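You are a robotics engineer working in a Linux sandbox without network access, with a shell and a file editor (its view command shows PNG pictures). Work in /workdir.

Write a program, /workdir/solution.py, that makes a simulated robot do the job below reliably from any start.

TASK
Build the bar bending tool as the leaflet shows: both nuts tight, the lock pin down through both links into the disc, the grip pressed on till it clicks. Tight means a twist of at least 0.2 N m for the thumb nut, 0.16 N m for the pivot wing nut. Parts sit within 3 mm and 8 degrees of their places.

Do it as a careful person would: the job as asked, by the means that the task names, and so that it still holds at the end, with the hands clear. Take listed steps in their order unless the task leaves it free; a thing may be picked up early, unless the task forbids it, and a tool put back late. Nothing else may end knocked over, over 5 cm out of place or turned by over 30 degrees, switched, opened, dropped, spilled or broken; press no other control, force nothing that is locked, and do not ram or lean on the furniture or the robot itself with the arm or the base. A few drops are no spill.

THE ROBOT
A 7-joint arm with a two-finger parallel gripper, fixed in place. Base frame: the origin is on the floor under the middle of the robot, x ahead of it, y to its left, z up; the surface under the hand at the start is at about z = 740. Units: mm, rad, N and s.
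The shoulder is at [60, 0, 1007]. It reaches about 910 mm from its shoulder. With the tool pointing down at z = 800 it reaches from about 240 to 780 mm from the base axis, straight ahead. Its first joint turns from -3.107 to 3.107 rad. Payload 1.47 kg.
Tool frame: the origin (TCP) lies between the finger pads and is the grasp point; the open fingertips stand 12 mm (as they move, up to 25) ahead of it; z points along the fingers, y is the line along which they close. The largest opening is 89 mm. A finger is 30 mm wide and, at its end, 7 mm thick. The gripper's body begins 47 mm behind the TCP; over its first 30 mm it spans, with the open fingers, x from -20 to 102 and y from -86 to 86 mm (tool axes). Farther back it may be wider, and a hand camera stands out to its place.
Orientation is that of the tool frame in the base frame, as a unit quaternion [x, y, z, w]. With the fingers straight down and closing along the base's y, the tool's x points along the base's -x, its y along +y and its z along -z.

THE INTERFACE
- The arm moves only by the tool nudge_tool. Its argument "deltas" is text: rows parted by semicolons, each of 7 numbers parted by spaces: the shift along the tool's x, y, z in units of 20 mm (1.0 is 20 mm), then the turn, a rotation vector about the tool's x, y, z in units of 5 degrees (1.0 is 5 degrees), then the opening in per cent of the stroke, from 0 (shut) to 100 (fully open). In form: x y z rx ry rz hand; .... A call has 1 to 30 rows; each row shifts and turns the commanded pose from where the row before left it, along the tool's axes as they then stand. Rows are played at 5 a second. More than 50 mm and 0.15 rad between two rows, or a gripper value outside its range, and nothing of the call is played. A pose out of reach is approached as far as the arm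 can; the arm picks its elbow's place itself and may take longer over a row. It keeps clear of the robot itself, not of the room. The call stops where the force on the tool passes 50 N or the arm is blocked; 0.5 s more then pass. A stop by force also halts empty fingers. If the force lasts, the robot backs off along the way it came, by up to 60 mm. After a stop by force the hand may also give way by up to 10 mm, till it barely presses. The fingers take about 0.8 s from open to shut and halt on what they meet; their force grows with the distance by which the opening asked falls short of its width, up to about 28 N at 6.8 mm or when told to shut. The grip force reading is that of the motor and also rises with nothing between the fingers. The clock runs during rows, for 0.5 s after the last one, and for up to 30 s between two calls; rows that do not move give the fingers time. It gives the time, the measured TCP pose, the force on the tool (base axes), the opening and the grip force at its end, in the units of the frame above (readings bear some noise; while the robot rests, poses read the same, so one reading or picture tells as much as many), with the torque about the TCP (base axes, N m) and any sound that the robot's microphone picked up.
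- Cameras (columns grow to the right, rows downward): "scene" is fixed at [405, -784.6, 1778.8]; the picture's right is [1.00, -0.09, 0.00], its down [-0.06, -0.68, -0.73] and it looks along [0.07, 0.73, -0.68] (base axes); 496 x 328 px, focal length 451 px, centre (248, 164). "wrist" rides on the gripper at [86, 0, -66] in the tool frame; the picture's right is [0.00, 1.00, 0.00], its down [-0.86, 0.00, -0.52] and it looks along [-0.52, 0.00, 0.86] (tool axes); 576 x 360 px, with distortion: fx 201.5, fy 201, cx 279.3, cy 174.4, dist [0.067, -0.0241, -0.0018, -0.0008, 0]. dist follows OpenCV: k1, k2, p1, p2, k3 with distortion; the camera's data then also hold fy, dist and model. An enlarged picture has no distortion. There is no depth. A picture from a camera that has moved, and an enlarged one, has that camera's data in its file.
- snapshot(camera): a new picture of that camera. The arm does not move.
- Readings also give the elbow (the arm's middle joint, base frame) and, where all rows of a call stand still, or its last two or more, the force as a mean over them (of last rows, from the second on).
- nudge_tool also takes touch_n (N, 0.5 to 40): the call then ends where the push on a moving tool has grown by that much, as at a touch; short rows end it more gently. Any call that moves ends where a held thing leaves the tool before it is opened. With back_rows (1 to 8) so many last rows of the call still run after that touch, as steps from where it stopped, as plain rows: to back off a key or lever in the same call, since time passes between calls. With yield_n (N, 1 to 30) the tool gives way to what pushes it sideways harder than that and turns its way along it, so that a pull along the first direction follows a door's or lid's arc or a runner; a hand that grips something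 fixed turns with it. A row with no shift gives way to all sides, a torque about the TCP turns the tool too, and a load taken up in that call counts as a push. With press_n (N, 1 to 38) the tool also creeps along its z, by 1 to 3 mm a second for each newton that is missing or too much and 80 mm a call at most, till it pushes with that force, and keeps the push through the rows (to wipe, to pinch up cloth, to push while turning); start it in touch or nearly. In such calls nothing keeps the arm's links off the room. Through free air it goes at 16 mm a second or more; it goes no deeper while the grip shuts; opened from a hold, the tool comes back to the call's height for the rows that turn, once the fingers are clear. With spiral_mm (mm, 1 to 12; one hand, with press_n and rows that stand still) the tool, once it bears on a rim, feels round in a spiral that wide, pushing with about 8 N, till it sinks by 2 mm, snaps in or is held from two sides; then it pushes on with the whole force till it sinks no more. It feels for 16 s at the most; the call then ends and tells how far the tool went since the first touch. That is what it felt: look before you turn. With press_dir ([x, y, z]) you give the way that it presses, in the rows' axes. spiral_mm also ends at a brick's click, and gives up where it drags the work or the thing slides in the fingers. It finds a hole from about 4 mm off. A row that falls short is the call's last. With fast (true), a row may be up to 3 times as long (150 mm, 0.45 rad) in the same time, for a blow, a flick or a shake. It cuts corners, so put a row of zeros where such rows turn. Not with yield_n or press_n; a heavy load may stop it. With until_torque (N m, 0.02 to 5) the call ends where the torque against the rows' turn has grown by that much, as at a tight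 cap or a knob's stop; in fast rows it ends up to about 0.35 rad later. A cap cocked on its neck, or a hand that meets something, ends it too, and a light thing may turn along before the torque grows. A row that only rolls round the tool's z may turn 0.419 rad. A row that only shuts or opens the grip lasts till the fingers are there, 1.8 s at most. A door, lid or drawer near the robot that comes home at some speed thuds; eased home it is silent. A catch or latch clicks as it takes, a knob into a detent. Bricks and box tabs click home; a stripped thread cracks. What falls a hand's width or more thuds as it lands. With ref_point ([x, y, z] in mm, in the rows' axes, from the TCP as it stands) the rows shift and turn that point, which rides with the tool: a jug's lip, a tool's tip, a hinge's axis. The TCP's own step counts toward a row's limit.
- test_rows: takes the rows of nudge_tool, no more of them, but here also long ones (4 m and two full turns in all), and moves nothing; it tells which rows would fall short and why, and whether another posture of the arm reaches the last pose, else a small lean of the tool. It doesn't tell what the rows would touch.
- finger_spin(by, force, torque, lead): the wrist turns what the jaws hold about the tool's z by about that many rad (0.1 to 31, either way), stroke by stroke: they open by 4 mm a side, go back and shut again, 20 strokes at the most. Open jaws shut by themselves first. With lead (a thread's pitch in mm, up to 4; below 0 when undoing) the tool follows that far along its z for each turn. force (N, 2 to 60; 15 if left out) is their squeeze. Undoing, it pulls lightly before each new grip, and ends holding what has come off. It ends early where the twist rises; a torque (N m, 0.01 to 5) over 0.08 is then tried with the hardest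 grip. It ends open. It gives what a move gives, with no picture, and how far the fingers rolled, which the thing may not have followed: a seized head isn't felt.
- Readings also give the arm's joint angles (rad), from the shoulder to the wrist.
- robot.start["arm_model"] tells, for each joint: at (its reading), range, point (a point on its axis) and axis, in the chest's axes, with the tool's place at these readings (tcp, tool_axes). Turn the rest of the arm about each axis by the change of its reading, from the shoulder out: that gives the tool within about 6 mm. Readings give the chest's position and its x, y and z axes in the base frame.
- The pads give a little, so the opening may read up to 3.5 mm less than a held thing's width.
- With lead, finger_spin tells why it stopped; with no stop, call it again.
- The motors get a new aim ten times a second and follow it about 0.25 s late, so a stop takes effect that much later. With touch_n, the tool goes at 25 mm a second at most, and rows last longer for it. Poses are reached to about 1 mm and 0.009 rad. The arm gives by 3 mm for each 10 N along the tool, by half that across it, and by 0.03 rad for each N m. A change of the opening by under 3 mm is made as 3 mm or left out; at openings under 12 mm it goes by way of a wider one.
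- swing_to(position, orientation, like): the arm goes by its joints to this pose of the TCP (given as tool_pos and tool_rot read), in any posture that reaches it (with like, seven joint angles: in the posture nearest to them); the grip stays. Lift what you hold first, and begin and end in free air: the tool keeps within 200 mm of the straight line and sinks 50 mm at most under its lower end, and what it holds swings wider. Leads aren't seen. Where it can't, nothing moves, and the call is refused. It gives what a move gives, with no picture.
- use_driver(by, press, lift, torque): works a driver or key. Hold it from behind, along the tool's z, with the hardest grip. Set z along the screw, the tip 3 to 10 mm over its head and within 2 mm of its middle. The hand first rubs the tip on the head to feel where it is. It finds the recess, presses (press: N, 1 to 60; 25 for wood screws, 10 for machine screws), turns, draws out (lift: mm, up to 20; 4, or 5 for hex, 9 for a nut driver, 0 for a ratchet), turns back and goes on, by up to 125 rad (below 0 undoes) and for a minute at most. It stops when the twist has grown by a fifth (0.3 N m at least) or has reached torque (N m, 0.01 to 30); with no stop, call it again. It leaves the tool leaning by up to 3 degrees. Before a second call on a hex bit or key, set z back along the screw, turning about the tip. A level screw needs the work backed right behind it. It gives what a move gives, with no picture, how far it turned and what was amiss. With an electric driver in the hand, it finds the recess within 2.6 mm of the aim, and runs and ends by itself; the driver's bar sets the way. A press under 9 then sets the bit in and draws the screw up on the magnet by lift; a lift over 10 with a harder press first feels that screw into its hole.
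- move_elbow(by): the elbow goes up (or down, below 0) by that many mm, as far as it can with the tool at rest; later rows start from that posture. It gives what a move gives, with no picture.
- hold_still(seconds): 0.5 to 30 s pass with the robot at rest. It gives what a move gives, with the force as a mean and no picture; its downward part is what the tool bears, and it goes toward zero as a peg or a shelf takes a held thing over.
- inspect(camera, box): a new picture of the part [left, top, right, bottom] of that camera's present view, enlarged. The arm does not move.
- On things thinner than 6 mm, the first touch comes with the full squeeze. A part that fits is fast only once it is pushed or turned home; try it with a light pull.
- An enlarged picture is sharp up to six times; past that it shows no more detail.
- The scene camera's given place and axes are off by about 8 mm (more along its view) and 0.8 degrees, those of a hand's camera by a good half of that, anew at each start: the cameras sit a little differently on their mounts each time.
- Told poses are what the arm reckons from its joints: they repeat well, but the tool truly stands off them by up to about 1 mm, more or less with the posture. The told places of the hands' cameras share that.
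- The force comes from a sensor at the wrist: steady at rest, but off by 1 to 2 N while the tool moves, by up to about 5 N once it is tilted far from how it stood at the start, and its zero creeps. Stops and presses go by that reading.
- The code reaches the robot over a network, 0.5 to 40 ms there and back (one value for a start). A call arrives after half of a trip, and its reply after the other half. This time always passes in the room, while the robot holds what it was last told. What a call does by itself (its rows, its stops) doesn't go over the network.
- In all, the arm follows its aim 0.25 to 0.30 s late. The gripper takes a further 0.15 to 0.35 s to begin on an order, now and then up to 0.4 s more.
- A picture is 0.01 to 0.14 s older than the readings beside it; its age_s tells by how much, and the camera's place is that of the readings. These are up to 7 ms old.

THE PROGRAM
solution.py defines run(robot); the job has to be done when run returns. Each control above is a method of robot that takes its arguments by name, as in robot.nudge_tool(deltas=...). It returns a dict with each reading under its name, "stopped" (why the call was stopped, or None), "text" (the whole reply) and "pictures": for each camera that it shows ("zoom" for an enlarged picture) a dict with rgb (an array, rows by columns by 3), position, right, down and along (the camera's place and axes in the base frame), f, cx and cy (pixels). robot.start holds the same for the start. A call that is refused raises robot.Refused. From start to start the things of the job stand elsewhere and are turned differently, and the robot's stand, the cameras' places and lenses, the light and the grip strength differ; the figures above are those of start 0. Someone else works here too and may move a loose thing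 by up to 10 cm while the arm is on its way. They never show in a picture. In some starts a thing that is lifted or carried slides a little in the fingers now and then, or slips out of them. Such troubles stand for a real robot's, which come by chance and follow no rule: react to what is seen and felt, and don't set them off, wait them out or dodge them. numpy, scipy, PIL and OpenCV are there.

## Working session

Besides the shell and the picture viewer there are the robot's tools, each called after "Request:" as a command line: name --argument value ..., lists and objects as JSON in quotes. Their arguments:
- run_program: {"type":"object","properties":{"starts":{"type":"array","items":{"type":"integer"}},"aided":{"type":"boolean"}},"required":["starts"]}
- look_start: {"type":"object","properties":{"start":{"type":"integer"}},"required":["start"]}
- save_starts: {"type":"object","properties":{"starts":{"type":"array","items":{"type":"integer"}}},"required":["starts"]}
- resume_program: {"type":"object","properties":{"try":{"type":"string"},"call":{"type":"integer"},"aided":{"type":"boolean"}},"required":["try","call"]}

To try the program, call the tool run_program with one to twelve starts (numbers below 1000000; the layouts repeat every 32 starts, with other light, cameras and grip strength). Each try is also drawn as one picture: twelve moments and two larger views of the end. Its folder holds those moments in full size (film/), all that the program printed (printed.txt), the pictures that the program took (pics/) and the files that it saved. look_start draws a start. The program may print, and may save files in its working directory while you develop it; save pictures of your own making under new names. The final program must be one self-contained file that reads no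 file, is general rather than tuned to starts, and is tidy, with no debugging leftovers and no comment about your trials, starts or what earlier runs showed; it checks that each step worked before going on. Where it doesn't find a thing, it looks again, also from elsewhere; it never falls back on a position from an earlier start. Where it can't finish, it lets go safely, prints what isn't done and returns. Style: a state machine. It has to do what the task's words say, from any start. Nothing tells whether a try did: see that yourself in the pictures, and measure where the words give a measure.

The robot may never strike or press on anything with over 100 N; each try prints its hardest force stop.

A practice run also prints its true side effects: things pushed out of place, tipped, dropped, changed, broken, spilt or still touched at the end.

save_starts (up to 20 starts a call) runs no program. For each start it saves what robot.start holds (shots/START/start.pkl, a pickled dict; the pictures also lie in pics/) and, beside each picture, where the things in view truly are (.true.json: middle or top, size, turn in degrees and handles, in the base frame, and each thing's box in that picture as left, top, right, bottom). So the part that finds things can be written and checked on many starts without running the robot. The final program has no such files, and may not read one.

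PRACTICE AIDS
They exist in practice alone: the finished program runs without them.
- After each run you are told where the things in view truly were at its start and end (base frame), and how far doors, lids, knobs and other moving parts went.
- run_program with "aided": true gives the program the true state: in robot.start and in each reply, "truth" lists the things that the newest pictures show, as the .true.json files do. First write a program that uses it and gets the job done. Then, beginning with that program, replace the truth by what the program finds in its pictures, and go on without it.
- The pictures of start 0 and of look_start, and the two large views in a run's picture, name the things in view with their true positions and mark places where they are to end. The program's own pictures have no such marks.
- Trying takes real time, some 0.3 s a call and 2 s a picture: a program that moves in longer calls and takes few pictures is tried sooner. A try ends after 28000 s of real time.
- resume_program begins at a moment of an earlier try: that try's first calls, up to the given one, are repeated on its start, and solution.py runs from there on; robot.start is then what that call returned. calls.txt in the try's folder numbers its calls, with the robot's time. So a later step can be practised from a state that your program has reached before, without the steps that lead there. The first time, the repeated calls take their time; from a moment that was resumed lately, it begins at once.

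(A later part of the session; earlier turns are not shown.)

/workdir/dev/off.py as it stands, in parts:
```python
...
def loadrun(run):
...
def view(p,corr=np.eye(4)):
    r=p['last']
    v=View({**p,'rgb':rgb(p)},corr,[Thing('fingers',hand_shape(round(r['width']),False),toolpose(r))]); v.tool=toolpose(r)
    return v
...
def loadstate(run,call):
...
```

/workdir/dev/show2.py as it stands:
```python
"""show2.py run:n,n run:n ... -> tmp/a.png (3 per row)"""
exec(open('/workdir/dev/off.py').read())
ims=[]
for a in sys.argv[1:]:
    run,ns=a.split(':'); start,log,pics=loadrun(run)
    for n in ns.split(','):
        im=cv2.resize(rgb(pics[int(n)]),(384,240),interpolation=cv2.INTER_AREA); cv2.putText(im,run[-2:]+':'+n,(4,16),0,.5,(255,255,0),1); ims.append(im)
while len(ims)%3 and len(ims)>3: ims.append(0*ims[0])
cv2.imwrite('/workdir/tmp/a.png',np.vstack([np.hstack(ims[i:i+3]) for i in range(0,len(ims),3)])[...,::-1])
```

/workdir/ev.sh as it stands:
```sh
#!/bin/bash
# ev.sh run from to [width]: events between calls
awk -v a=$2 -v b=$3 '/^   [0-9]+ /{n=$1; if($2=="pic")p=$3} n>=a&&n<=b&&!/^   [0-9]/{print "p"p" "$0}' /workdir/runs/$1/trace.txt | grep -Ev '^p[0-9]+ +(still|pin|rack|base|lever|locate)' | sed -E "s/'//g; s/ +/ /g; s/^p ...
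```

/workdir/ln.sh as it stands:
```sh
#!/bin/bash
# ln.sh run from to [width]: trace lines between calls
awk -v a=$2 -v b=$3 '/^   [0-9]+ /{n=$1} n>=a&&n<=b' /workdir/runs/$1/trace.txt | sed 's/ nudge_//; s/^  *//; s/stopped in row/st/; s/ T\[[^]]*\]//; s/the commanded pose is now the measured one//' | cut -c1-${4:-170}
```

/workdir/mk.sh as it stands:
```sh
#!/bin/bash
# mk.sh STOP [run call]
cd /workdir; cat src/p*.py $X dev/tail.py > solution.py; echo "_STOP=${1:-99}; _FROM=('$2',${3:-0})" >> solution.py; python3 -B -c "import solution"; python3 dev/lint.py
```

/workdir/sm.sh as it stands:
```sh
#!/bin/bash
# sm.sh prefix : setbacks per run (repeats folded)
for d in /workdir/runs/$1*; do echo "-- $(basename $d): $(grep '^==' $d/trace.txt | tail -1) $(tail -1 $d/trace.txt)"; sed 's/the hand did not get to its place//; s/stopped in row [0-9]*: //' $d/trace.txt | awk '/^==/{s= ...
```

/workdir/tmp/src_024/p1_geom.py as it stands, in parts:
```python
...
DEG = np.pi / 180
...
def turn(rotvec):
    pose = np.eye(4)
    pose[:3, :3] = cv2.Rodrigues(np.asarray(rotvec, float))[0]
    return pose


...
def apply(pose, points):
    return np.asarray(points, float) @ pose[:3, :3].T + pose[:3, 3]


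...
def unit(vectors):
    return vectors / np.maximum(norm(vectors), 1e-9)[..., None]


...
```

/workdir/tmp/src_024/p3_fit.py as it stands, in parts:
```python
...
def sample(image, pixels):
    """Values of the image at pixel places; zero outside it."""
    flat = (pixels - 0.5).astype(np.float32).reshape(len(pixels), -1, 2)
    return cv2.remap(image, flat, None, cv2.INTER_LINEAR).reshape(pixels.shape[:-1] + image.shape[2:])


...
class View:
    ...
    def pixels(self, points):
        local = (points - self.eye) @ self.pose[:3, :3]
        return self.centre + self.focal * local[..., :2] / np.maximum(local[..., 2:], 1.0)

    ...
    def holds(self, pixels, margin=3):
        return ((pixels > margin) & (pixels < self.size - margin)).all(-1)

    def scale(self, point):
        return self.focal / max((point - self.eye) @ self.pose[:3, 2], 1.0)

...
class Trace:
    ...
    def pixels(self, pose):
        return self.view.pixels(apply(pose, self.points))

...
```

View /workdir/runs/025_start8/film.png

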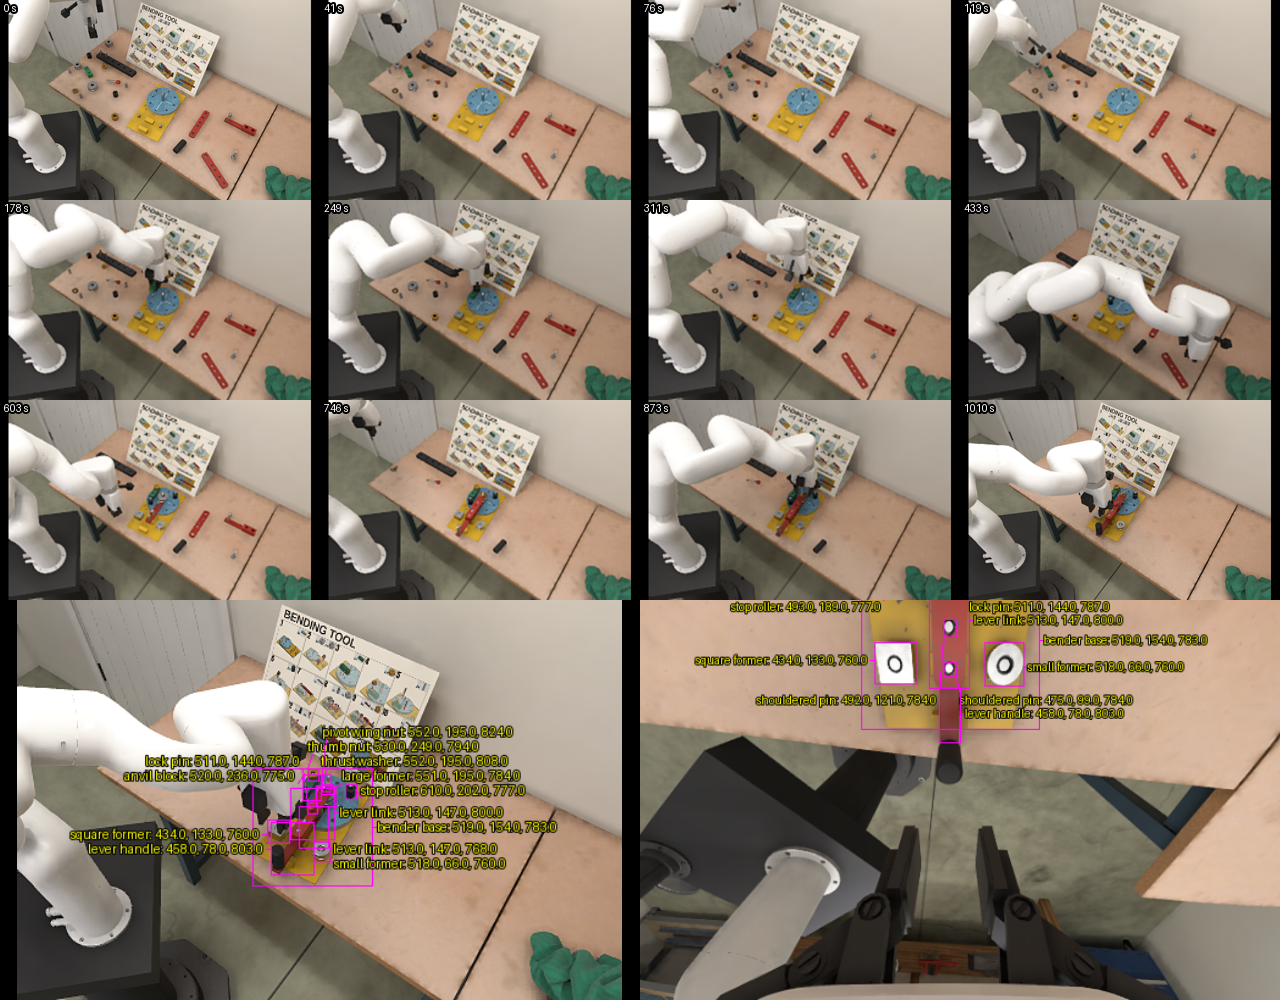

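```bash
cd /workdir && cat > /tmp/t5.py <<'EOF'
exec(open('/workdir/dev/off.py').read())
ims=[]
for run in ('025_start1','025_start2','025_start14','025_start15','024_start7','024_start12'):
    start,log,pics=loadrun(run); job=loadstate(run,100); b=job.bench
    P=b.leaflet.pose@turn(62*DEG*X)
    u,w=np.meshgrid(np.linspace(-210,210,500),np.linspace(299,0,356))
    pts=apply(P,np.stack([u,w,0*u+2],-1))
    best=max((view(p,job.arm.correction) for p in pics[1:45]),key=lambda v:v.holds(v.pixels(pts[::10,::10])).mean()**4*abs(v.scale(pts[178,250])*unit(v.eye-pts[178,250])@P[:3,2]))
    ims.append(sample(best.rgb,best.pixels(pts)))
cv2.imwrite('tmp/a.png',np.vstack([np.hstack(ims[:3]),np.hstack(ims[3:])])[...,::-1])
EOF
python3 /tmp/t5.py; ls; ls tmp | head -50
```

```text
dev
ev.sh
ln.sh
mk.sh
pics
runs
shots
sm.sh
solution.py
src
start0
tmp
tr.sh
a.png
b.png
base7.pkl
e.py
idres.pkl
m.py
masks.pkl
o
o1
o2
q.py
src_022
src_024
```

View /workdir/tmp/a.png

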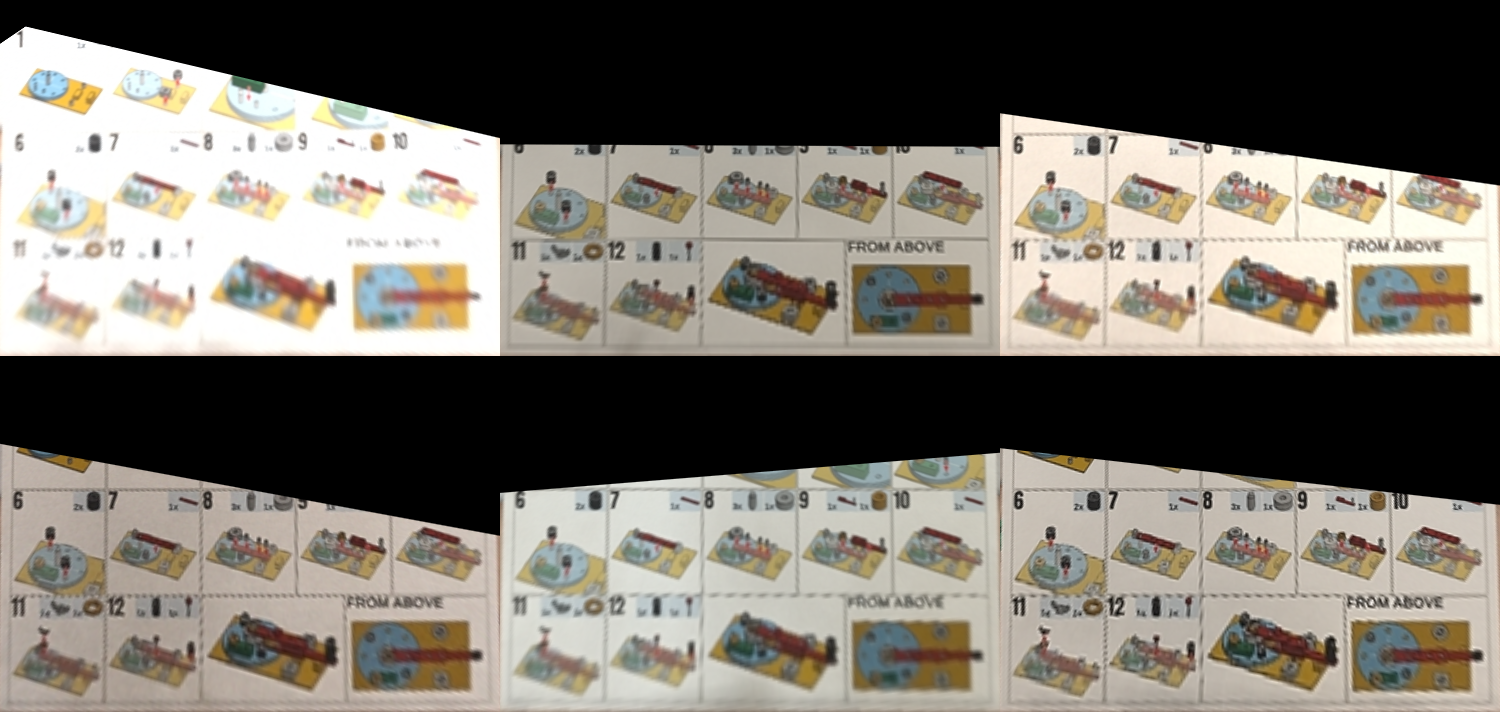

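```bash
cd /workdir && ./mk.sh
```

```text
(no output)
```

Request:
run_program --starts '[6,14,15,4,10,11,16,17]' --aided true

```text
start 6: the program ran to its end; ended at 1286 s after 685 calls; force stops 0; side effects: none; picture: runs/026_start6/film.png
truly, at the start (base frame, mm): bender base middle [631.0, 202.0, 783.0], turned -49.0 degrees; anvil block middle [353.0, 258.0, 751.0], turned -64.0 degrees; plain stop pin middle [354.0, 544.0, 771.0], turned -45.0 degrees; plain stop pin middle [382.0, 516.0, 771.0], turned -45.0 degrees; stop roller middle [417.0, 290.0, 753.0], turned 88.0 degrees; stop roller middle [317.0, 338.0, 753.0], turned 119.0 degrees; lever link middle [791.0, -48.0, 744.0], turned 132.0 degrees; lever link middle [900.0, 135.0, 744.0], turned 89.0 degrees; large former middle [382.0, 173.0, 752.0], turned 61.0 degrees; shouldered pin middle [422.0, 608.0, 760.0], turned -159.0 degrees; shouldered pin middle [303.0, 388.0, 760.0], turned -114.0 degrees; shouldered pin middle [225.0, 462.0, 760.0], turned 63.0 degrees; pressure roller middle [467.0, 645.0, 752.0], turned -78.0 degrees; lever handle middle [629.0, -32.0, 771.0], turned -173.0 degrees; thrust washer middle [478.0, 542.0, 744.0], turned -62.0 degrees; lock pin middle [438.0, 107.0, 747.0], turned -13.0 degrees
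truly, at the end (base frame, mm): bender base middle [631.0, 202.0, 783.0], turned -49.0 degrees; anvil block middle [551.0, 218.0, 775.0], turned 131.0 degrees; plain stop pin middle [600.0, 299.0, 775.0], turned -93.0 degrees; stop roller middle [600.0, 299.0, 777.0], turned 40.0 degrees; stop roller middle [592.0, 184.0, 777.0], turned 20.0 degrees; lever link middle [638.0, 196.0, 768.0], turned -48.0 degrees; lever link middle [638.0, 195.0, 800.0], turned -48.0 degrees; large former middle [597.0, 242.0, 784.0], turned 89.0 degrees; shouldered pin middle [661.0, 170.0, 784.0], turned -171.0 degrees; shouldered pin middle [680.0, 150.0, 784.0], turned -58.0 degrees; pressure roller middle [627.0, 208.0, 784.0], turned 145.0 degrees; lever handle middle [697.0, 129.0, 803.0], turned -49.0 degrees; thrust washer middle [596.0, 241.0, 808.0], turned -125.0 degrees; lock pin middle [640.0, 192.0, 787.0], turned -154.0 degrees; small former middle [718.0, 186.0, 760.0], turned -167.0 degrees; square former middle [637.0, 114.0, 760.0], turned 132.0 degrees
The bending tool is built.

start 14: the program ran to its end; ended at 1055 s after 595 calls; force stops 0; side effects: none; picture: runs/026_start14/film.png
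truly, at the start (base frame, mm): bender base middle [482.0, 201.0, 783.0], turned -47.0 degrees; anvil block middle [152.0, 357.0, 751.0], turned 69.0 degrees; plain stop pin middle [283.0, 544.0, 771.0], turned -45.0 degrees; plain stop pin middle [311.0, 516.0, 771.0], turned -45.0 degrees; stop roller middle [219.0, 434.0, 753.0], turned -18.0 degrees; stop roller middle [461.0, 542.0, 753.0], turned -137.0 degrees; lever link middle [833.0, 157.0, 744.0], turned 7.0 degrees; lever link middle [722.0, 21.0, 744.0], turned 66.0 degrees; large former middle [501.0, 8.0, 752.0], turned -134.0 degrees; shouldered pin middle [274.0, 260.0, 760.0], turned 147.0 degrees; shouldered pin middle [335.0, 176.0, 760.0], turned 120.0 degrees; shouldered pin middle [211.0, 342.0, 760.0], turned 86.0 degrees; pressure roller middle [320.0, 304.0, 752.0], turned 157.0 degrees; lever handle middle [690.0, -164.0, 771.0], turned 102.0 degrees; thrust washer middle [399.0, 582.0, 744.0], turned 47.0 degrees; lock pin middle [135.0, 456.0, 747.0], turned 78.0 degrees
truly, at the end (base frame, mm): bender base middle [482.0, 201.0, 783.0], turned -47.0 degrees; anvil block middle [402.0, 214.0, 775.0], turned -47.0 degrees; plain stop pin middle [445.0, 182.0, 775.0], turned -82.0 degrees; plain stop pin middle [448.0, 298.0, 775.0], turned -62.0 degrees; stop roller middle [445.0, 183.0, 777.0], turned -84.0 degrees; stop roller middle [448.0, 298.0, 777.0], turned 131.0 degrees; lever link middle [488.0, 194.0, 800.0], turned -47.0 degrees; lever link middle [489.0, 195.0, 768.0], turned -47.0 degrees; large former middle [446.0, 240.0, 784.0], turned -121.0 degrees; shouldered pin middle [511.0, 169.0, 784.0], turned 122.0 degrees; shouldered pin middle [531.0, 149.0, 784.0],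 turned -20.0 degrees; pressure roller middle [477.0, 207.0, 784.0], turned 95.0 degrees; lever handle middle [549.0, 129.0, 803.0], turned -47.0 degrees; thrust washer middle [446.0, 240.0, 808.0], turned -76.0 degrees; lock pin middle [491.0, 191.0, 787.0], turned 158.0 degrees; small former middle [569.0, 188.0, 760.0], turned 97.0 degrees
The bending tool is built.

start 15: the program ran to its end; ended at 1122 s after 620 calls; force stops 0; side effects: none; picture: runs/026_start15/film.png
truly, at the start (base frame, mm): bender base middle [249.0, -409.0, 783.0], turned -133.0 degrees; anvil block middle [350.0, -231.0, 751.0], turned 161.0 degrees; plain stop pin middle [612.0, -175.0, 771.0], turned -141.0 degrees; plain stop pin middle [581.0, -200.0, 771.0], turned -141.0 degrees; stop roller middle [383.0, -152.0, 753.0], turned 10.0 degrees; stop roller middle [687.0, -327.0, 753.0], turned -116.0 degrees; lever link middle [67.0, -766.0, 744.0], turned 91.0 degrees; lever link middle [147.0, -674.0, 744.0], turned 126.0 degrees; large former middle [459.0, -136.0, 752.0], turned 40.0 degrees; shouldered pin middle [514.0, -66.0, 760.0], turned 124.0 degrees; shouldered pin middle [558.0, -357.0, 760.0], turned -99.0 degrees; shouldered pin middle [359.0, -88.0, 760.0], turned -77.0 degrees; pressure roller middle [623.0, -378.0, 752.0], turned 167.0 degrees; lever handle middle [-27.0, -549.0, 771.0], turned -120.0 degrees; thrust washer middle [222.0, -234.0, 744.0], turned 120.0 degrees; lock pin middle [114.0, -346.0, 747.0], turned 89.0 degrees
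truly, at the end (base frame, mm): bender base middle [249.0, -409.0, 783.0], turned -133.0 degrees; anvil block middle [255.0, -327.0, 775.0], turned 47.0 degrees; plain stop pin middle [227.0, -373.0, 775.0], turned -167.0 degrees; plain stop pin middle [342.0, -368.0, 775.0], turned -165.0 degrees; stop roller middle [342.0, -368.0, 777.0], turned -20.0 degrees; stop roller middle [227.0, -373.0, 777.0], turned 25.0 degrees; lever link middle [242.0, -415.0, 800.0], turned -133.0 degrees; lever link middle [242.0, -415.0, 768.0], turned -133.0 degrees; large former middle [284.0, -370.0, 784.0], turned -4.0 degrees; shouldered pin middle [218.0, -440.0, 784.0], turned 59.0 degrees; shouldered pin middle [199.0, -461.0, 784.0], turned 126.0 degrees; lever handle middle [182.0, -481.0, 803.0], turned -132.0 degrees; thrust washer middle [284.0, -370.0, 808.0], turned 54.0 degrees; lock pin middle [239.0, -418.0, 787.0], turned 152.0 degrees; small former middle [241.0, -497.0, 760.0], turned -85.0 degrees; square former middle [162.0, -423.0, 760.0], turned 47.0 degrees
The bending tool is built.

start 4: the program ran to its end; ended at 1245 s after 657 calls; force stops 0; side effects: none; picture: runs/026_start4/film.png
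truly, at the start (base frame, mm): bender base middle [520.0, 88.0, 783.0], turned -90.0 degrees; anvil block middle [426.0, 351.0, 751.0], turned -157.0 degrees; plain stop pin middle [585.0, 485.0, 771.0], turned -90.0 degrees; plain stop pin middle [585.0, 445.0, 771.0], turned -90.0 degrees; stop roller middle [374.0, 54.0, 753.0], turned -138.0 degrees; stop roller middle [324.0, 520.0, 753.0], turned -90.0 degrees; lever link middle [529.0, -122.0, 744.0], turned -172.0 degrees; lever link middle [399.0, -234.0, 744.0], turned -74.0 degrees; large former middle [350.0, 247.0, 752.0], turned -59.0 degrees; shouldered pin middle [346.0, 372.0, 760.0], turned -42.0 degrees; shouldered pin middle [434.0, 410.0, 760.0], turned 21.0 degrees; shouldered pin middle [714.0, 325.0, 760.0], turned 47.0 degrees; pressure roller middle [508.0, 365.0, 752.0], turned 172.0 degrees; lever handle middle [527.0, -230.0, 771.0], turned -23.0 degrees; thrust washer middle [339.0, 471.0, 744.0], turned 136.0 degrees; lock pin middle [694.0, 479.0, 747.0], turned -150.0 degrees
truly, at the end (base frame, mm): bender base middle [520.0, 87.0, 783.0], turned -90.0 degrees; anvil block middle [470.0, 152.0, 775.0], turned -90.0 degrees; plain stop pin middle [479.0, 98.0, 775.0], turned -46.0 degrees; plain stop pin middle [561.0, 181.0, 775.0], turned -135.0 degrees; stop roller middle [561.0, 181.0, 777.0], turned -143.0 degrees; stop roller middle [478.0, 98.0, 777.0], turned 112.0 degrees; lever link middle [520.0, 77.0, 768.0], turned -90.0 degrees; lever link middle [520.0, 78.0, 800.0], turned -90.0 degrees; large former middle [520.0, 139.0, 784.0], turned -88.0 degrees; shouldered pin middle [467.0, 57.0, 755.0], turned 25.0 degrees; shouldered pin middle [496.0, 108.0, 771.0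], turned 10.0 degrees; shouldered pin middle [520.0, 15.0, 784.0], turned 144.0 degrees; pressure roller middle [522.0, 94.0, 784.0], turned -141.0 degrees; lever handle middle [520.0, -12.0, 803.0], turned -90.0 degrees; thrust washer middle [520.0, 140.0, 808.0], turned 166.0 degrees; lock pin middle [520.0, 74.0, 787.0], turned -169.0 degrees
The bending tool is built.

start 10: the program ran to its end; ended at 1572 s after 747 calls; force stops 0; side effects: none; picture: runs/026_start10/film.png
truly, at the start (base frame, mm): bender base middle [447.0, 288.0, 783.0], turned -45.0 degrees; anvil block middle [359.0, 184.0, 751.0], turned 0.0 degrees; plain stop pin middle [219.0, 593.0, 771.0], turned -44.0 degrees; plain stop pin middle [248.0, 565.0, 771.0], turned -44.0 degrees; stop roller middle [402.0, 50.0, 753.0], turned -6.0 degrees; stop roller middle [94.0, 540.0, 753.0], turned -45.0 degrees; lever link middle [734.0, 45.0, 744.0], turned 54.0 degrees; lever link middle [569.0, -21.0, 744.0], turned 132.0 degrees; large former middle [275.0, 399.0, 752.0], turned 148.0 degrees; shouldered pin middle [214.0, 345.0, 760.0], turned -159.0 degrees; shouldered pin middle [382.0, 648.0, 760.0], turned -100.0 degrees; shouldered pin middle [148.0, 579.0, 760.0], turned 79.0 degrees; pressure roller middle [284.0, 243.0, 752.0], turned 35.0 degrees; lever handle middle [550.0, 139.0, 771.0], turned -128.0 degrees; thrust washer middle [167.0, 373.0, 744.0], turned -114.0 degrees; lock pin middle [354.0, 565.0, 747.0], turned 107.0 degrees
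truly, at the end (base frame, mm): bender base middle [447.0, 288.0, 783.0], turned -45.0 degrees; anvil block middle [367.0, 298.0, 775.0], turned -45.0 degrees; plain stop pin middle [410.0, 384.0, 775.0], turned -59.0 degrees; stop roller middle [411.0, 384.0, 777.0], turned 23.0 degrees; stop roller middle [410.0, 268.0, 777.0], turned -165.0 degrees; lever link middle [453.0, 281.0, 768.0], turned -46.0 degrees; lever link middle [453.0, 281.0, 800.0], turned -46.0 degrees; large former middle [410.0, 326.0, 784.0], turned 118.0 degrees; shouldered pin middle [496.0, 237.0, 784.0], turned 124.0 degrees; shouldered pin middle [476.0, 256.0, 784.0], turned 34.0 degrees; pressure roller middle [442.0, 293.0, 784.0], turned -26.0 degrees; lever handle middle [516.0, 218.0, 803.0], turned -43.0 degrees; thrust washer middle [410.0, 325.0, 808.0], turned -145.0 degrees; lock pin middle [456.0, 278.0, 787.0], turned 146.0 degrees; small former middle [534.0, 277.0, 760.0], turned -7.0 degrees; square former middle [459.0, 201.0, 760.0], turned -135.0 degrees
The bending tool is built.

start 11: the program ran to its end; ended at 1060 s after 581 calls; force stops 0; side effects: none; picture: runs/026_start11/film.png
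truly, at the start (base frame, mm): bender base middle [570.0, -13.0, 783.0], turned 87.0 degrees; anvil block middle [412.0, 384.0, 751.0], turned -30.0 degrees; plain stop pin middle [635.0, 435.0, 771.0], turned -90.0 degrees; plain stop pin middle [635.0, 395.0, 771.0], turned -90.0 degrees; stop roller middle [425.0, 18.0, 753.0], turned 63.0 degrees; stop roller middle [485.0, 451.0, 753.0], turned -77.0 degrees; lever link middle [429.0, -98.0, 744.0], turned -90.0 degrees; lever link middle [585.0, -264.0, 744.0], turned -86.0 degrees; large former middle [384.0, 196.0, 752.0], turned 48.0 degrees; shouldered pin middle [742.0, 294.0, 760.0], turned -59.0 degrees; shouldered pin middle [627.0, 171.0, 760.0], turned -67.0 degrees; shouldered pin middle [515.0, 194.0, 760.0], turned 140.0 degrees; pressure roller middle [495.0, 244.0, 752.0], turned -130.0 degrees; lever handle middle [458.0, -283.0, 771.0], turned 179.0 degrees; thrust washer middle [471.0, 166.0, 744.0], turned -73.0 degrees; lock pin middle [524.0, 373.0, 747.0], turned -85.0 degrees
truly, at the end (base frame, mm): bender base middle [571.0, -13.0, 783.0], turned 87.0 degrees; anvil block middle [617.0, -81.0, 775.0], turned -93.0 degrees; plain stop pin middle [611.0, -27.0, 775.0], turned -125.0 degrees; plain stop pin middle [524.0, -104.0, 775.0], turned -123.0 degrees; stop roller middle [611.0, -27.0, 777.0], turned -10.0 degrees; stop roller middle [525.0, -104.0, 777.0], turned -138.0 degrees; lever link middle [571.0, -4.0, 800.0], turned 87.0 degrees; lever link middle [571.0, -4.0, 768.0], turned 87.0 degrees; large former middle [567.0, -66.0, 784.0], turned 14.0 degrees; shouldered pin middle [574.0, 58.0, 784.0], turned -152.0 degrees; shouldered pin middle [572.0, 31.0, 784.0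], turned -112.0 degrees; pressure roller middle [571.0, -20.0, 784.0], turned 137.0 degrees; lever handle middle [576.0, 85.0, 803.0], turned 87.0 degrees; thrust washer middle [568.0, -66.0, 808.0], turned 179.0 degrees; lock pin middle [571.0, 0.0, 787.0], turned -21.0 degrees; small former middle [521.0, 60.0, 760.0], turned 129.0 degrees
The bending tool is built.

start 16: the program ran to its end; ended at 1310 s after 718 calls; force stops 0; side effects: none; picture: runs/026_start16/film.png
truly, at the start (base frame, mm): bender base middle [670.0, -62.0, 783.0], turned -90.0 degrees; anvil block middle [557.0, 107.0, 751.0], turned -103.0 degrees; plain stop pin middle [735.0, 335.0, 771.0], turned -90.0 degrees; plain stop pin middle [735.0, 295.0, 771.0], turned -90.0 degrees; stop roller middle [605.0, 180.0, 753.0], turned 9.0 degrees; stop roller middle [511.0, 240.0, 753.0], turned -89.0 degrees; lever link middle [516.0, -253.0, 744.0], turned -85.0 degrees; lever link middle [842.0, -355.0, 744.0], turned -54.0 degrees; large former middle [453.0, 185.0, 752.0], turned 99.0 degrees; shouldered pin middle [697.0, 100.0, 760.0], turned -93.0 degrees; shouldered pin middle [652.0, 303.0, 760.0], turned 15.0 degrees; shouldered pin middle [645.0, 221.0, 760.0], turned -100.0 degrees; pressure roller middle [636.0, 124.0, 752.0], turned 153.0 degrees; lever handle middle [697.0, -321.0, 771.0], turned -101.0 degrees; thrust washer middle [527.0, 288.0, 744.0], turned -160.0 degrees; lock pin middle [800.0, 337.0, 747.0], turned -6.0 degrees
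truly, at the end (base frame, mm): bender base middle [670.0, -62.0, 783.0], turned -90.0 degrees; anvil block middle [620.0, 2.0, 775.0], turned -90.0 degrees; plain stop pin middle [629.0, -51.0, 775.0], turned 150.0 degrees; plain stop pin middle [711.0, 31.0, 775.0], turned -105.0 degrees; stop roller middle [711.0, 31.0, 777.0], turned -7.0 degrees; stop roller middle [629.0, -51.0, 777.0], turned 166.0 degrees; lever link middle [670.0, -72.0, 768.0], turned -90.0 degrees; lever link middle [670.0, -72.0, 800.0], turned -90.0 degrees; large former middle [670.0, -10.0, 784.0], turned 71.0 degrees; shouldered pin middle [670.0, -134.0, 784.0], turned 127.0 degrees; shouldered pin middle [669.0, -106.0, 784.0], turned -128.0 degrees; lever handle middle [670.0, -161.0, 803.0], turned -90.0 degrees; thrust washer middle [670.0, -10.0, 808.0], turned 169.0 degrees; lock pin middle [670.0, -76.0, 787.0], turned 4.0 degrees; small former middle [724.0, -132.0, 760.0], turned -134.0 degrees; square former middle [617.0, -132.0, 760.0], turned -180.0 degrees
The bending tool is built.

start 17: the program ran to its end; ended at 1035 s after 593 calls; force stops 0; side effects: none; picture: runs/026_start17/film.png
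truly, at the start (base frame, mm): bender base middle [420.0, 285.0, 783.0], turned -48.0 degrees; anvil block middle [160.0, 523.0, 751.0], turned 164.0 degrees; plain stop pin middle [199.0, 626.0, 771.0], turned -46.0 degrees; plain stop pin middle [226.0, 597.0, 771.0], turned -46.0 degrees; stop roller middle [87.0, 421.0, 753.0], turned 108.0 degrees; stop roller middle [78.0, 504.0, 753.0], turned 64.0 degrees; lever link middle [623.0, 149.0, 744.0], turned 1.0 degrees; lever link middle [374.0, 152.0, 744.0], turned -49.0 degrees; large former middle [225.0, 452.0, 752.0], turned -117.0 degrees; shouldered pin middle [250.0, 509.0, 760.0], turned 98.0 degrees; shouldered pin middle [277.0, 395.0, 760.0], turned -32.0 degrees; shouldered pin middle [136.0, 455.0, 760.0], turned 88.0 degrees; pressure roller middle [166.0, 373.0, 752.0], turned -41.0 degrees; lever handle middle [398.0, 51.0, 771.0], turned 130.0 degrees; thrust washer middle [56.0, 568.0, 744.0], turned 122.0 degrees; lock pin middle [268.0, 255.0, 747.0], turned 5.0 degrees
truly, at the end (base frame, mm): bender base middle [420.0, 285.0, 783.0], turned -48.0 degrees; anvil block middle [340.0, 300.0, 775.0], turned 132.0 degrees; plain stop pin middle [383.0, 266.0, 775.0], turned -78.0 degrees; plain stop pin middle [388.0, 383.0, 775.0], turned -61.0 degrees; stop roller middle [383.0, 267.0, 777.0], turned -12.0 degrees; stop roller middle [389.0, 382.0, 777.0], turned 19.0 degrees; lever link middle [427.0, 278.0, 768.0], turned -48.0 degrees; lever link middle [427.0, 278.0, 800.0], turned -48.0 degrees; large former middle [385.0, 324.0, 784.0], turned -151.0 degrees; shouldered pin middle [468.0, 232.0, 784.0], turned 11.0 degrees; shouldered pin middle [449.0, 253.0, 784.0], turned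 31.0 degrees; pressure roller middle [416.0, 291.0, 784.0], turned -133.0 degrees; lever handle middle [486.0, 212.0, 803.0], turned -48.0 degrees; thrust washer middle [385.0, 324.0, 808.0], turned 72.0 degrees; lock pin middle [429.0, 275.0, 787.0], turned -82.0 degrees; small former middle [507.0, 270.0, 760.0], turned 80.0 degrees
The bending tool is built.
```

```bash
cd /workdir; ./sm.sh 026; grep -n "^== C.* 1[0-5] " runs/026_start4/trace.txt | awk '{printf "%s %s %s; ",$2,$3,$NF}'
```

```text
-- 026_start10: == FINISH 20  @746 real 4204.76 cpu 131.40 pics 230
   3 @128 TAKE the thumb nut is not where it was
   19 @591 INSERT the grip does not go home @604 @638 @651 @685 @698
-- 026_start11: == FINISH 20  @580 real 1576.46 cpu 90.66 pics 186
   3 @126 TAKE the fingers did not close on the thumb nut
-- 026_start14: == FINISH 20  @594 real 1599.19 cpu 83.86 pics 193
   5 @196 TAKE the plain stop pin slipped out of the fingers
   5 @208 CHOOSE a second look does not show the plain stop pin
   6 @239 ALIGN  (the held thing left the tool)
   16 @431 TAKE the thrust washer slipped out of the fingers
-- 026_start15: == FINISH 20  @619 real 1704.64 cpu 115.42 pics 191
-- 026_start16: == FINISH 20  @717 real 1838.30 cpu 178.32 pics 241
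   19 @614 ALIGN there is no clear way for the hand @615 @635 @636 @673 @674
-- 026_start17: == FINISH 20  @592 real 1639.17 cpu 66.06 pics 182
   16 @408 TAKE the fingers did not close on the thrust washer
-- 026_start4: == FINISH 20  @656 real 2311.92 cpu 141.01 pics 216
   5 @206 CHOOSE a second look does not show the plain stop pin @211
   19 @590 INSERT the grip does not go home
-- 026_start6: == FINISH 20  @684 real 2228.60 cpu 150.69 pics 242
   19 @652 INSERT the grip does not go home
CHOOSE 10 @303; CHECK 10 @319; CHOOSE 11 @321; CHECK 11 @337; CHOOSE 12 @339; CHECK 12 @355; CHOOSE 13 @357; CHECK 13 @376; CHOOSE 14 @378; CHECK 14 @397; CHOOSE 15 @399; CHECK 15 @416; 
```

```bash
cd /workdir && ./ln.sh 026_start4 309 357 130 | grep -v "^seen\|^second\|^plan" 
```

```text
309 t516.5 n1  p[434.4,410.5,775.8] F[0.2,-0.2,-0.1] w14.1/27.4 j7 0.265 
310 t518.3 n6  p[435.1,410.0,821.2] F[0.1,0.1,-0.3] w14.1/27.5 j7 0.232 
311 pic 115
in hand 0.72 [ 0.36  0.01 -0.06] [-0.04  0.13 -0.  ]
== ALIGN 10 shouldered pin @311
312 t523.0 n20  p[518.7,95.2,845.3] F[0.2,0.4,-0.7] w14.1/27.9 j7 -1.297 
313 t524.3 n4  p[518.7,94.8,817.3] F[0.2,0.4,-0.5] w14.1/28.4 j7 -1.274 
314 pic 116
in hand 0.70 [-0.   -0.01  0.14] [-0.05  0.2   0.  ]
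315 pic 117
base 0.76 [0.09 0.15] 0.05
lever 0.00 0.00 -0.06 [30, 30]
lever -3.00 0.00 -3.06 [37, 37]
lever 3.00 0.00 2.94 [28, 28]
316 t525.2 n1  p[519.3,95.0,810.9] F[0.2,0.3,-0.3] w14.1/27.6 j7 -1.267 
== INSERT 10 shouldered pin @316
317 t528.0 n11 {touch_n: 8} p[519.6,95.0,800.3] F[-0.9,-0.1,2.4] w14.1/28.2 j7 -1.258 
insert False [-0.11 -0.02 -0.08]
318 t529.1 n1  p[519.7,95.2,798.9] F[0.1,0.3,-0.1] w20.8/0.1 j7 -1.257 
319 t531.3 n8  p[519.8,94.2,859.2] F[-0.1,0.4,-0.3] w20.8/0.0 j7 -1.309 
== CHECK 10 shouldered pin @319
320 pic 118
check 0.89 [-0.07  0.11 -0.1 ] -0.00
321 pic 119
base 0.74 [-0.06  0.07] -0.04
lever 0.00 0.82 -0.14 [138, 219]
== CHOOSE 11 shouldered pin @321
322 t538.0 n16  p[300.4,343.4,911.0] F[0.2,0.1,-0.2] w0.0/23.0 j7 -2.26 
323 pic 120
== TAKE 11 shouldered pin @323
324 t544.4 n22  p[345.8,371.7,822.2] F[0.2,0.0,-0.2] w24.0/0.0 j7 0.321 
325 pic 121
hover 0.86 [-0.03  0.11  0.  ]
326 t547.9 n15 {touch_n: 5} p[345.8,371.9,776.2] F[0.0,0.2,0.0] w24.0/0.0 j7 0.405 
327 t549.3 n1  p[345.8,372.0,776.3] F[0.3,0.4,0.1] w14.1/27.6 j7 0.405 
328 t551.0 n6  p[345.5,371.7,821.4] F[0.1,0.3,-0.4] w14.1/27.6 j7 0.321 
329 pic 122
in hand 0.72 [-0.06 -0.28 -0.02] [-0.08  0.05  0.  ]
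== ALIGN 11 shouldered pin @329
330 t555.5 n19  p[519.5,43.8,845.3] F[0.0,0.3,-0.3] w14.1/27.3 j7 0.141 
331 t556.9 n4  p[519.5,43.6,817.9] F[-0.2,0.4,-0.4] w14.1/28.1 j7 0.164 
332 pic 123
in hand 0.76 [ 0.05  0.25 -0.02] [-0.07  0.14  0.  ]
333 pic 124
base 0.77 [-0.15 -0.58] -0.02
lever 0.00 0.82 -0.08 [115, 269]
334 t557.8 n1  p[519.4,43.6,810.9] F[0.1,0.1,-0.5] w14.1/28.1 j7 0.157 
== INSERT 11 shouldered pin @334
335 t560.4 n10 {touch_n: 8} p[520.5,43.4,800.9] F[-1.2,0.3,3.5] w14.1/27.9 j7 0.188 
insert False [ 0.42 -0.37  0.14]
336 t561.5 n1  p[520.3,43.4,798.8] F[-0.2,0.5,-0.3] w20.3/0.0 j7 0.19 
337 t563.7 n8  p[519.8,43.3,859.5] F[-0.3,0.5,-0.3] w20.8/0.1 j7 0.136 
== CHECK 11 shouldered pin @337
338 pic 125
check 0.89 [-0.04 -0.34  0.05] 0.00
339 pic 126
base 0.77 [-0.25 -0.14] 0.02
lever 0.00 0.78 -0.18 [225, 365]
== CHOOSE 12 shouldered pin @339
340 t566.8 n12  p[663.4,299.1,909.4] F[-0.2,0.4,0.0] w0.0/23.0 j7 0.239 
341 pic 127
== TAKE 12 shouldered pin @341
342 t571.2 n8  p[709.6,324.3,822.5] F[-0.2,0.0,0.0] w24.0/0.2 j7 0.675 
343 pic 128
hover 0.78 [-0.44 -0.12  0.  ]
344 t574.8 n15 {touch_n: 5} p[709.6,324.1,777.7] F[-0.2,0.2,-0.3] w24.0/0.0 j7 0.693 
345 t575.9 n1  p[709.5,324.2,777.7] F[-0.2,0.3,-0.2] w14.1/27.8 j7 0.693 
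346 t577.7 n6  p[708.9,324.3,823.2] F[-0.2,0.1,-0.7] w14.1/27.5 j7 0.674 
347 pic 129
in hand 0.80 [ 0.41  1.47 -0.24] [0.1  0.23 0.03]
== ALIGN 12 shouldered pin @347
348 t582.8 n22  p[518.3,9.7,846.6] F[-0.1,0.4,-0.4] w14.1/27.8 j7 -1.773 
349 t584.1 n4  p[518.1,10.3,820.0] F[-0.2,0.3,-0.6] w14.1/27.9 j7 -1.747 
350 pic 130
in hand 0.79 [-0.38 -0.36 -0.24] [-0.03 -0.18 -0.01]
351 pic 131
base 0.76 [0.2 0.4] 0.06
lever 0.00 0.73 -0.04 [19, 168]
352 t585.0 n1  p[519.6,11.0,812.0] F[-0.1,0.4,-0.3] w14.1/28.0 j7 -1.737 
== INSERT 12 shouldered pin @352
353 t587.6 n10 {touch_n: 8} p[520.1,11.0,801.8] F[-5.8,3.3,18.9] w13.6/28.7 j7 -1.728 
insert False [0.66 0.01 0.07]
354 t589.2 n1  p[520.4,11.2,801.9] F[-0.1,0.3,-0.3] w19.5/0.1 j7 -1.724 
355 t591.4 n8  p[519.3,11.4,859.9] F[-0.1,0.5,-0.3] w19.5/0.0 j7 -1.777 
== CHECK 12 shouldered pin @355
356 pic 132
check 0.88 [ 0.4   0.34 -0.46] -0.00
357 pic 133
base 0.75 [ 0.31 -0.01] -0.08
lever 0.00 0.49 0.06 [158, 356]
lever -3.00 0.14 -2.62 [158, 354]
lever 3.00 0.16 2.41 [158, 353]
lever -6.00 0.12 -6.43 [143, 340]
lever 6.00 0.11 5.76 [144, 341]
lever -9.00 0.13 -9.38 [137, 334]
lever 9.00 0.13 9.70 [141, 340]
lever -12.00 0.14 -11.81 [140, 345]
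lever 12.00 0.11 11.77 [142, 340]
lever -15.00 0.10 -15.56 [116, 347]
lever 15.00 0.05 14.36 [135, 345]
lever -18.00 0.11 -18.03 [76, 339]
lever 18.00 0.10 17.86 [81, 339]
lever -21.00 0.15 -21.80 [25, 327]
lever 21.00 0.11 21.67 [27, 331]
lever -24.00 0.11 -23.84 [12, 320]
lever 24.00 0.13 22.72 [20, 329]
lever -27.00 0.10 -26.23 [8, 313]
lever 27.00 0.09 26.85 [6, 317]
lever -30.00 0.06 -29.57 [1, 335]
lever 30.00 0.05 29.42 [4, 346]
lever -33.00 0.06 -32.92 [0, 325]
lever 33.00 0.05 33.25 [0, 332]
lever -36.00 0.03 -36.03 [0, 310]
lever 36.00 0.03 35.88 [0, 328]
lever -39.00 0.04 -39.53 [0, 301]
lever 39.00 0.05 39.21 [0, 322]
lever -42.00 0.05 -42.77 [0, 296]
lever 42.00 0.03 42.45 [0, 312]
lever -45.00 0.04 -45.28 [0, 291]
lever 45.00 0.05 44.89 [0, 307]
lever -48.00 0.03 -46.92 [0, 290]
lever 48.00 0.04 48.34 [0, 302]
lever -51.00 0.02 -51.08 [0, 269]
lever 51.00 0.03 50.95 [0, 295]
lever -54.00 0.02 -54.11 [0, 261]
lever 54.00 0.06 54.01 [0, 289]
lever -57.00 0.01 -57.25 [0, 257]
lever 57.00 0.06 55.88 [0, 282]
lever -60.00 0.02 -59.62 [0, 245]
lever 60.00 0.07 60.15 [0, 252]
== CHOOSE 13 pressure roller @357
```

```bash
cd /workdir && python3 dev/show2.py 026_start4:126,131,133,139,146,153; ./ev.sh 026_start4 358 420 | cut -c1-700
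```

```text
p134 seen [508 365 752] [pressure roller/1/0 0.82, thrust washer/1/0 0.30, thumb nut/1/0 0.24, thumb;p134 second 0.82;p134 plan True 1.74 [ 0 0 -3.66] [-0 0 1];TAKE@359;p135 hover 0.80 [-0.02 0.32 0 ];p136 in hand 0.85 [ 0.28 -0.2 -0.31] [-0.06 -0.16 0 ];ALIGN@365;p137 in hand 0.82 [-0.27 -0.16 -0.12] [-0.03 0.03 0 ];INSERT@370;p138 insert True [0.25 0.72 7.53];p138 insert True [0.05 0.32 7.43];p138 spiral [ 4.65 1.72 -0.27];p138 insert False [2.35 0.32 1.13];CHECK@376;p139 check 0.76 [2.24 0.13 0.6 ] -0.00
CHOOSE@378;p141 seen [ 527 -231 771] [lever handle/1/0 0.85, lever handle/1/0 0.83, lever handle/1/0 0.79, leve;p141 second 0.85;p141 plan True 0.85 [27 0 27.91] [ 0 0 -1];TAKE@380;p142 hover 0.82 [0.08 0.06 0 ];p143 in hand 0.77 [-0.11 -0.23 0.09] [-0.04 0.04 0.09];ALIGN@386;p144 in hand 0.77 [ 0.43 -0.29 -0.07] [-0.05 0.14 -0.01];INSERT@391;p145 insert True [ 0.51 0.05 11.59];p145 insert True [0.11 1.05 2.39];p145 insert True [-0.49 -0.05 2.39];p145 spiral [-1.19 1.25 -1.41];p145 insert False [-1.19 1.25 -1.41];CHECK@397;p146 check 0.78 [-1.43 1.1 -0.41] 0.50
CHOOSE@399;p148 seen [ 399 -235 744] [lever link/1/0 0.87, lever link/1/0 0.61, lever handle/1/0 0.24, lever ha;p148 second 0.87;p148 plan True 1.88 [70 0 26.14] [ 0 0 -1];TAKE@402;p149 hover 0.91 [0 0.24 0 ];p150 in hand 0.85 [-0.19 0.41 -0.01] [-0.01 0.01 0.46];ALIGN@408;p151 in hand 0.83 [-0.38 -0.37 0.29] [ 0.01 -0.01 0.08];INSERT@413;p152 insert False [ 0.02 0.36 -0.07];CHECK@416;p153 check 0.88 [-0.04 -0.13 -0.2 ] -0.23
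CHOOSE@418;p155 seen [339 470 744] [thrust washer/1/0 0.83, thumb nut/1/0 0.38, thumb nut/1/23 0.33, thrust was;p155 second 0.83;p155 plan True 1.25 [ 0 0 25.76] [ 0 0 -1];TAKE@420;
```

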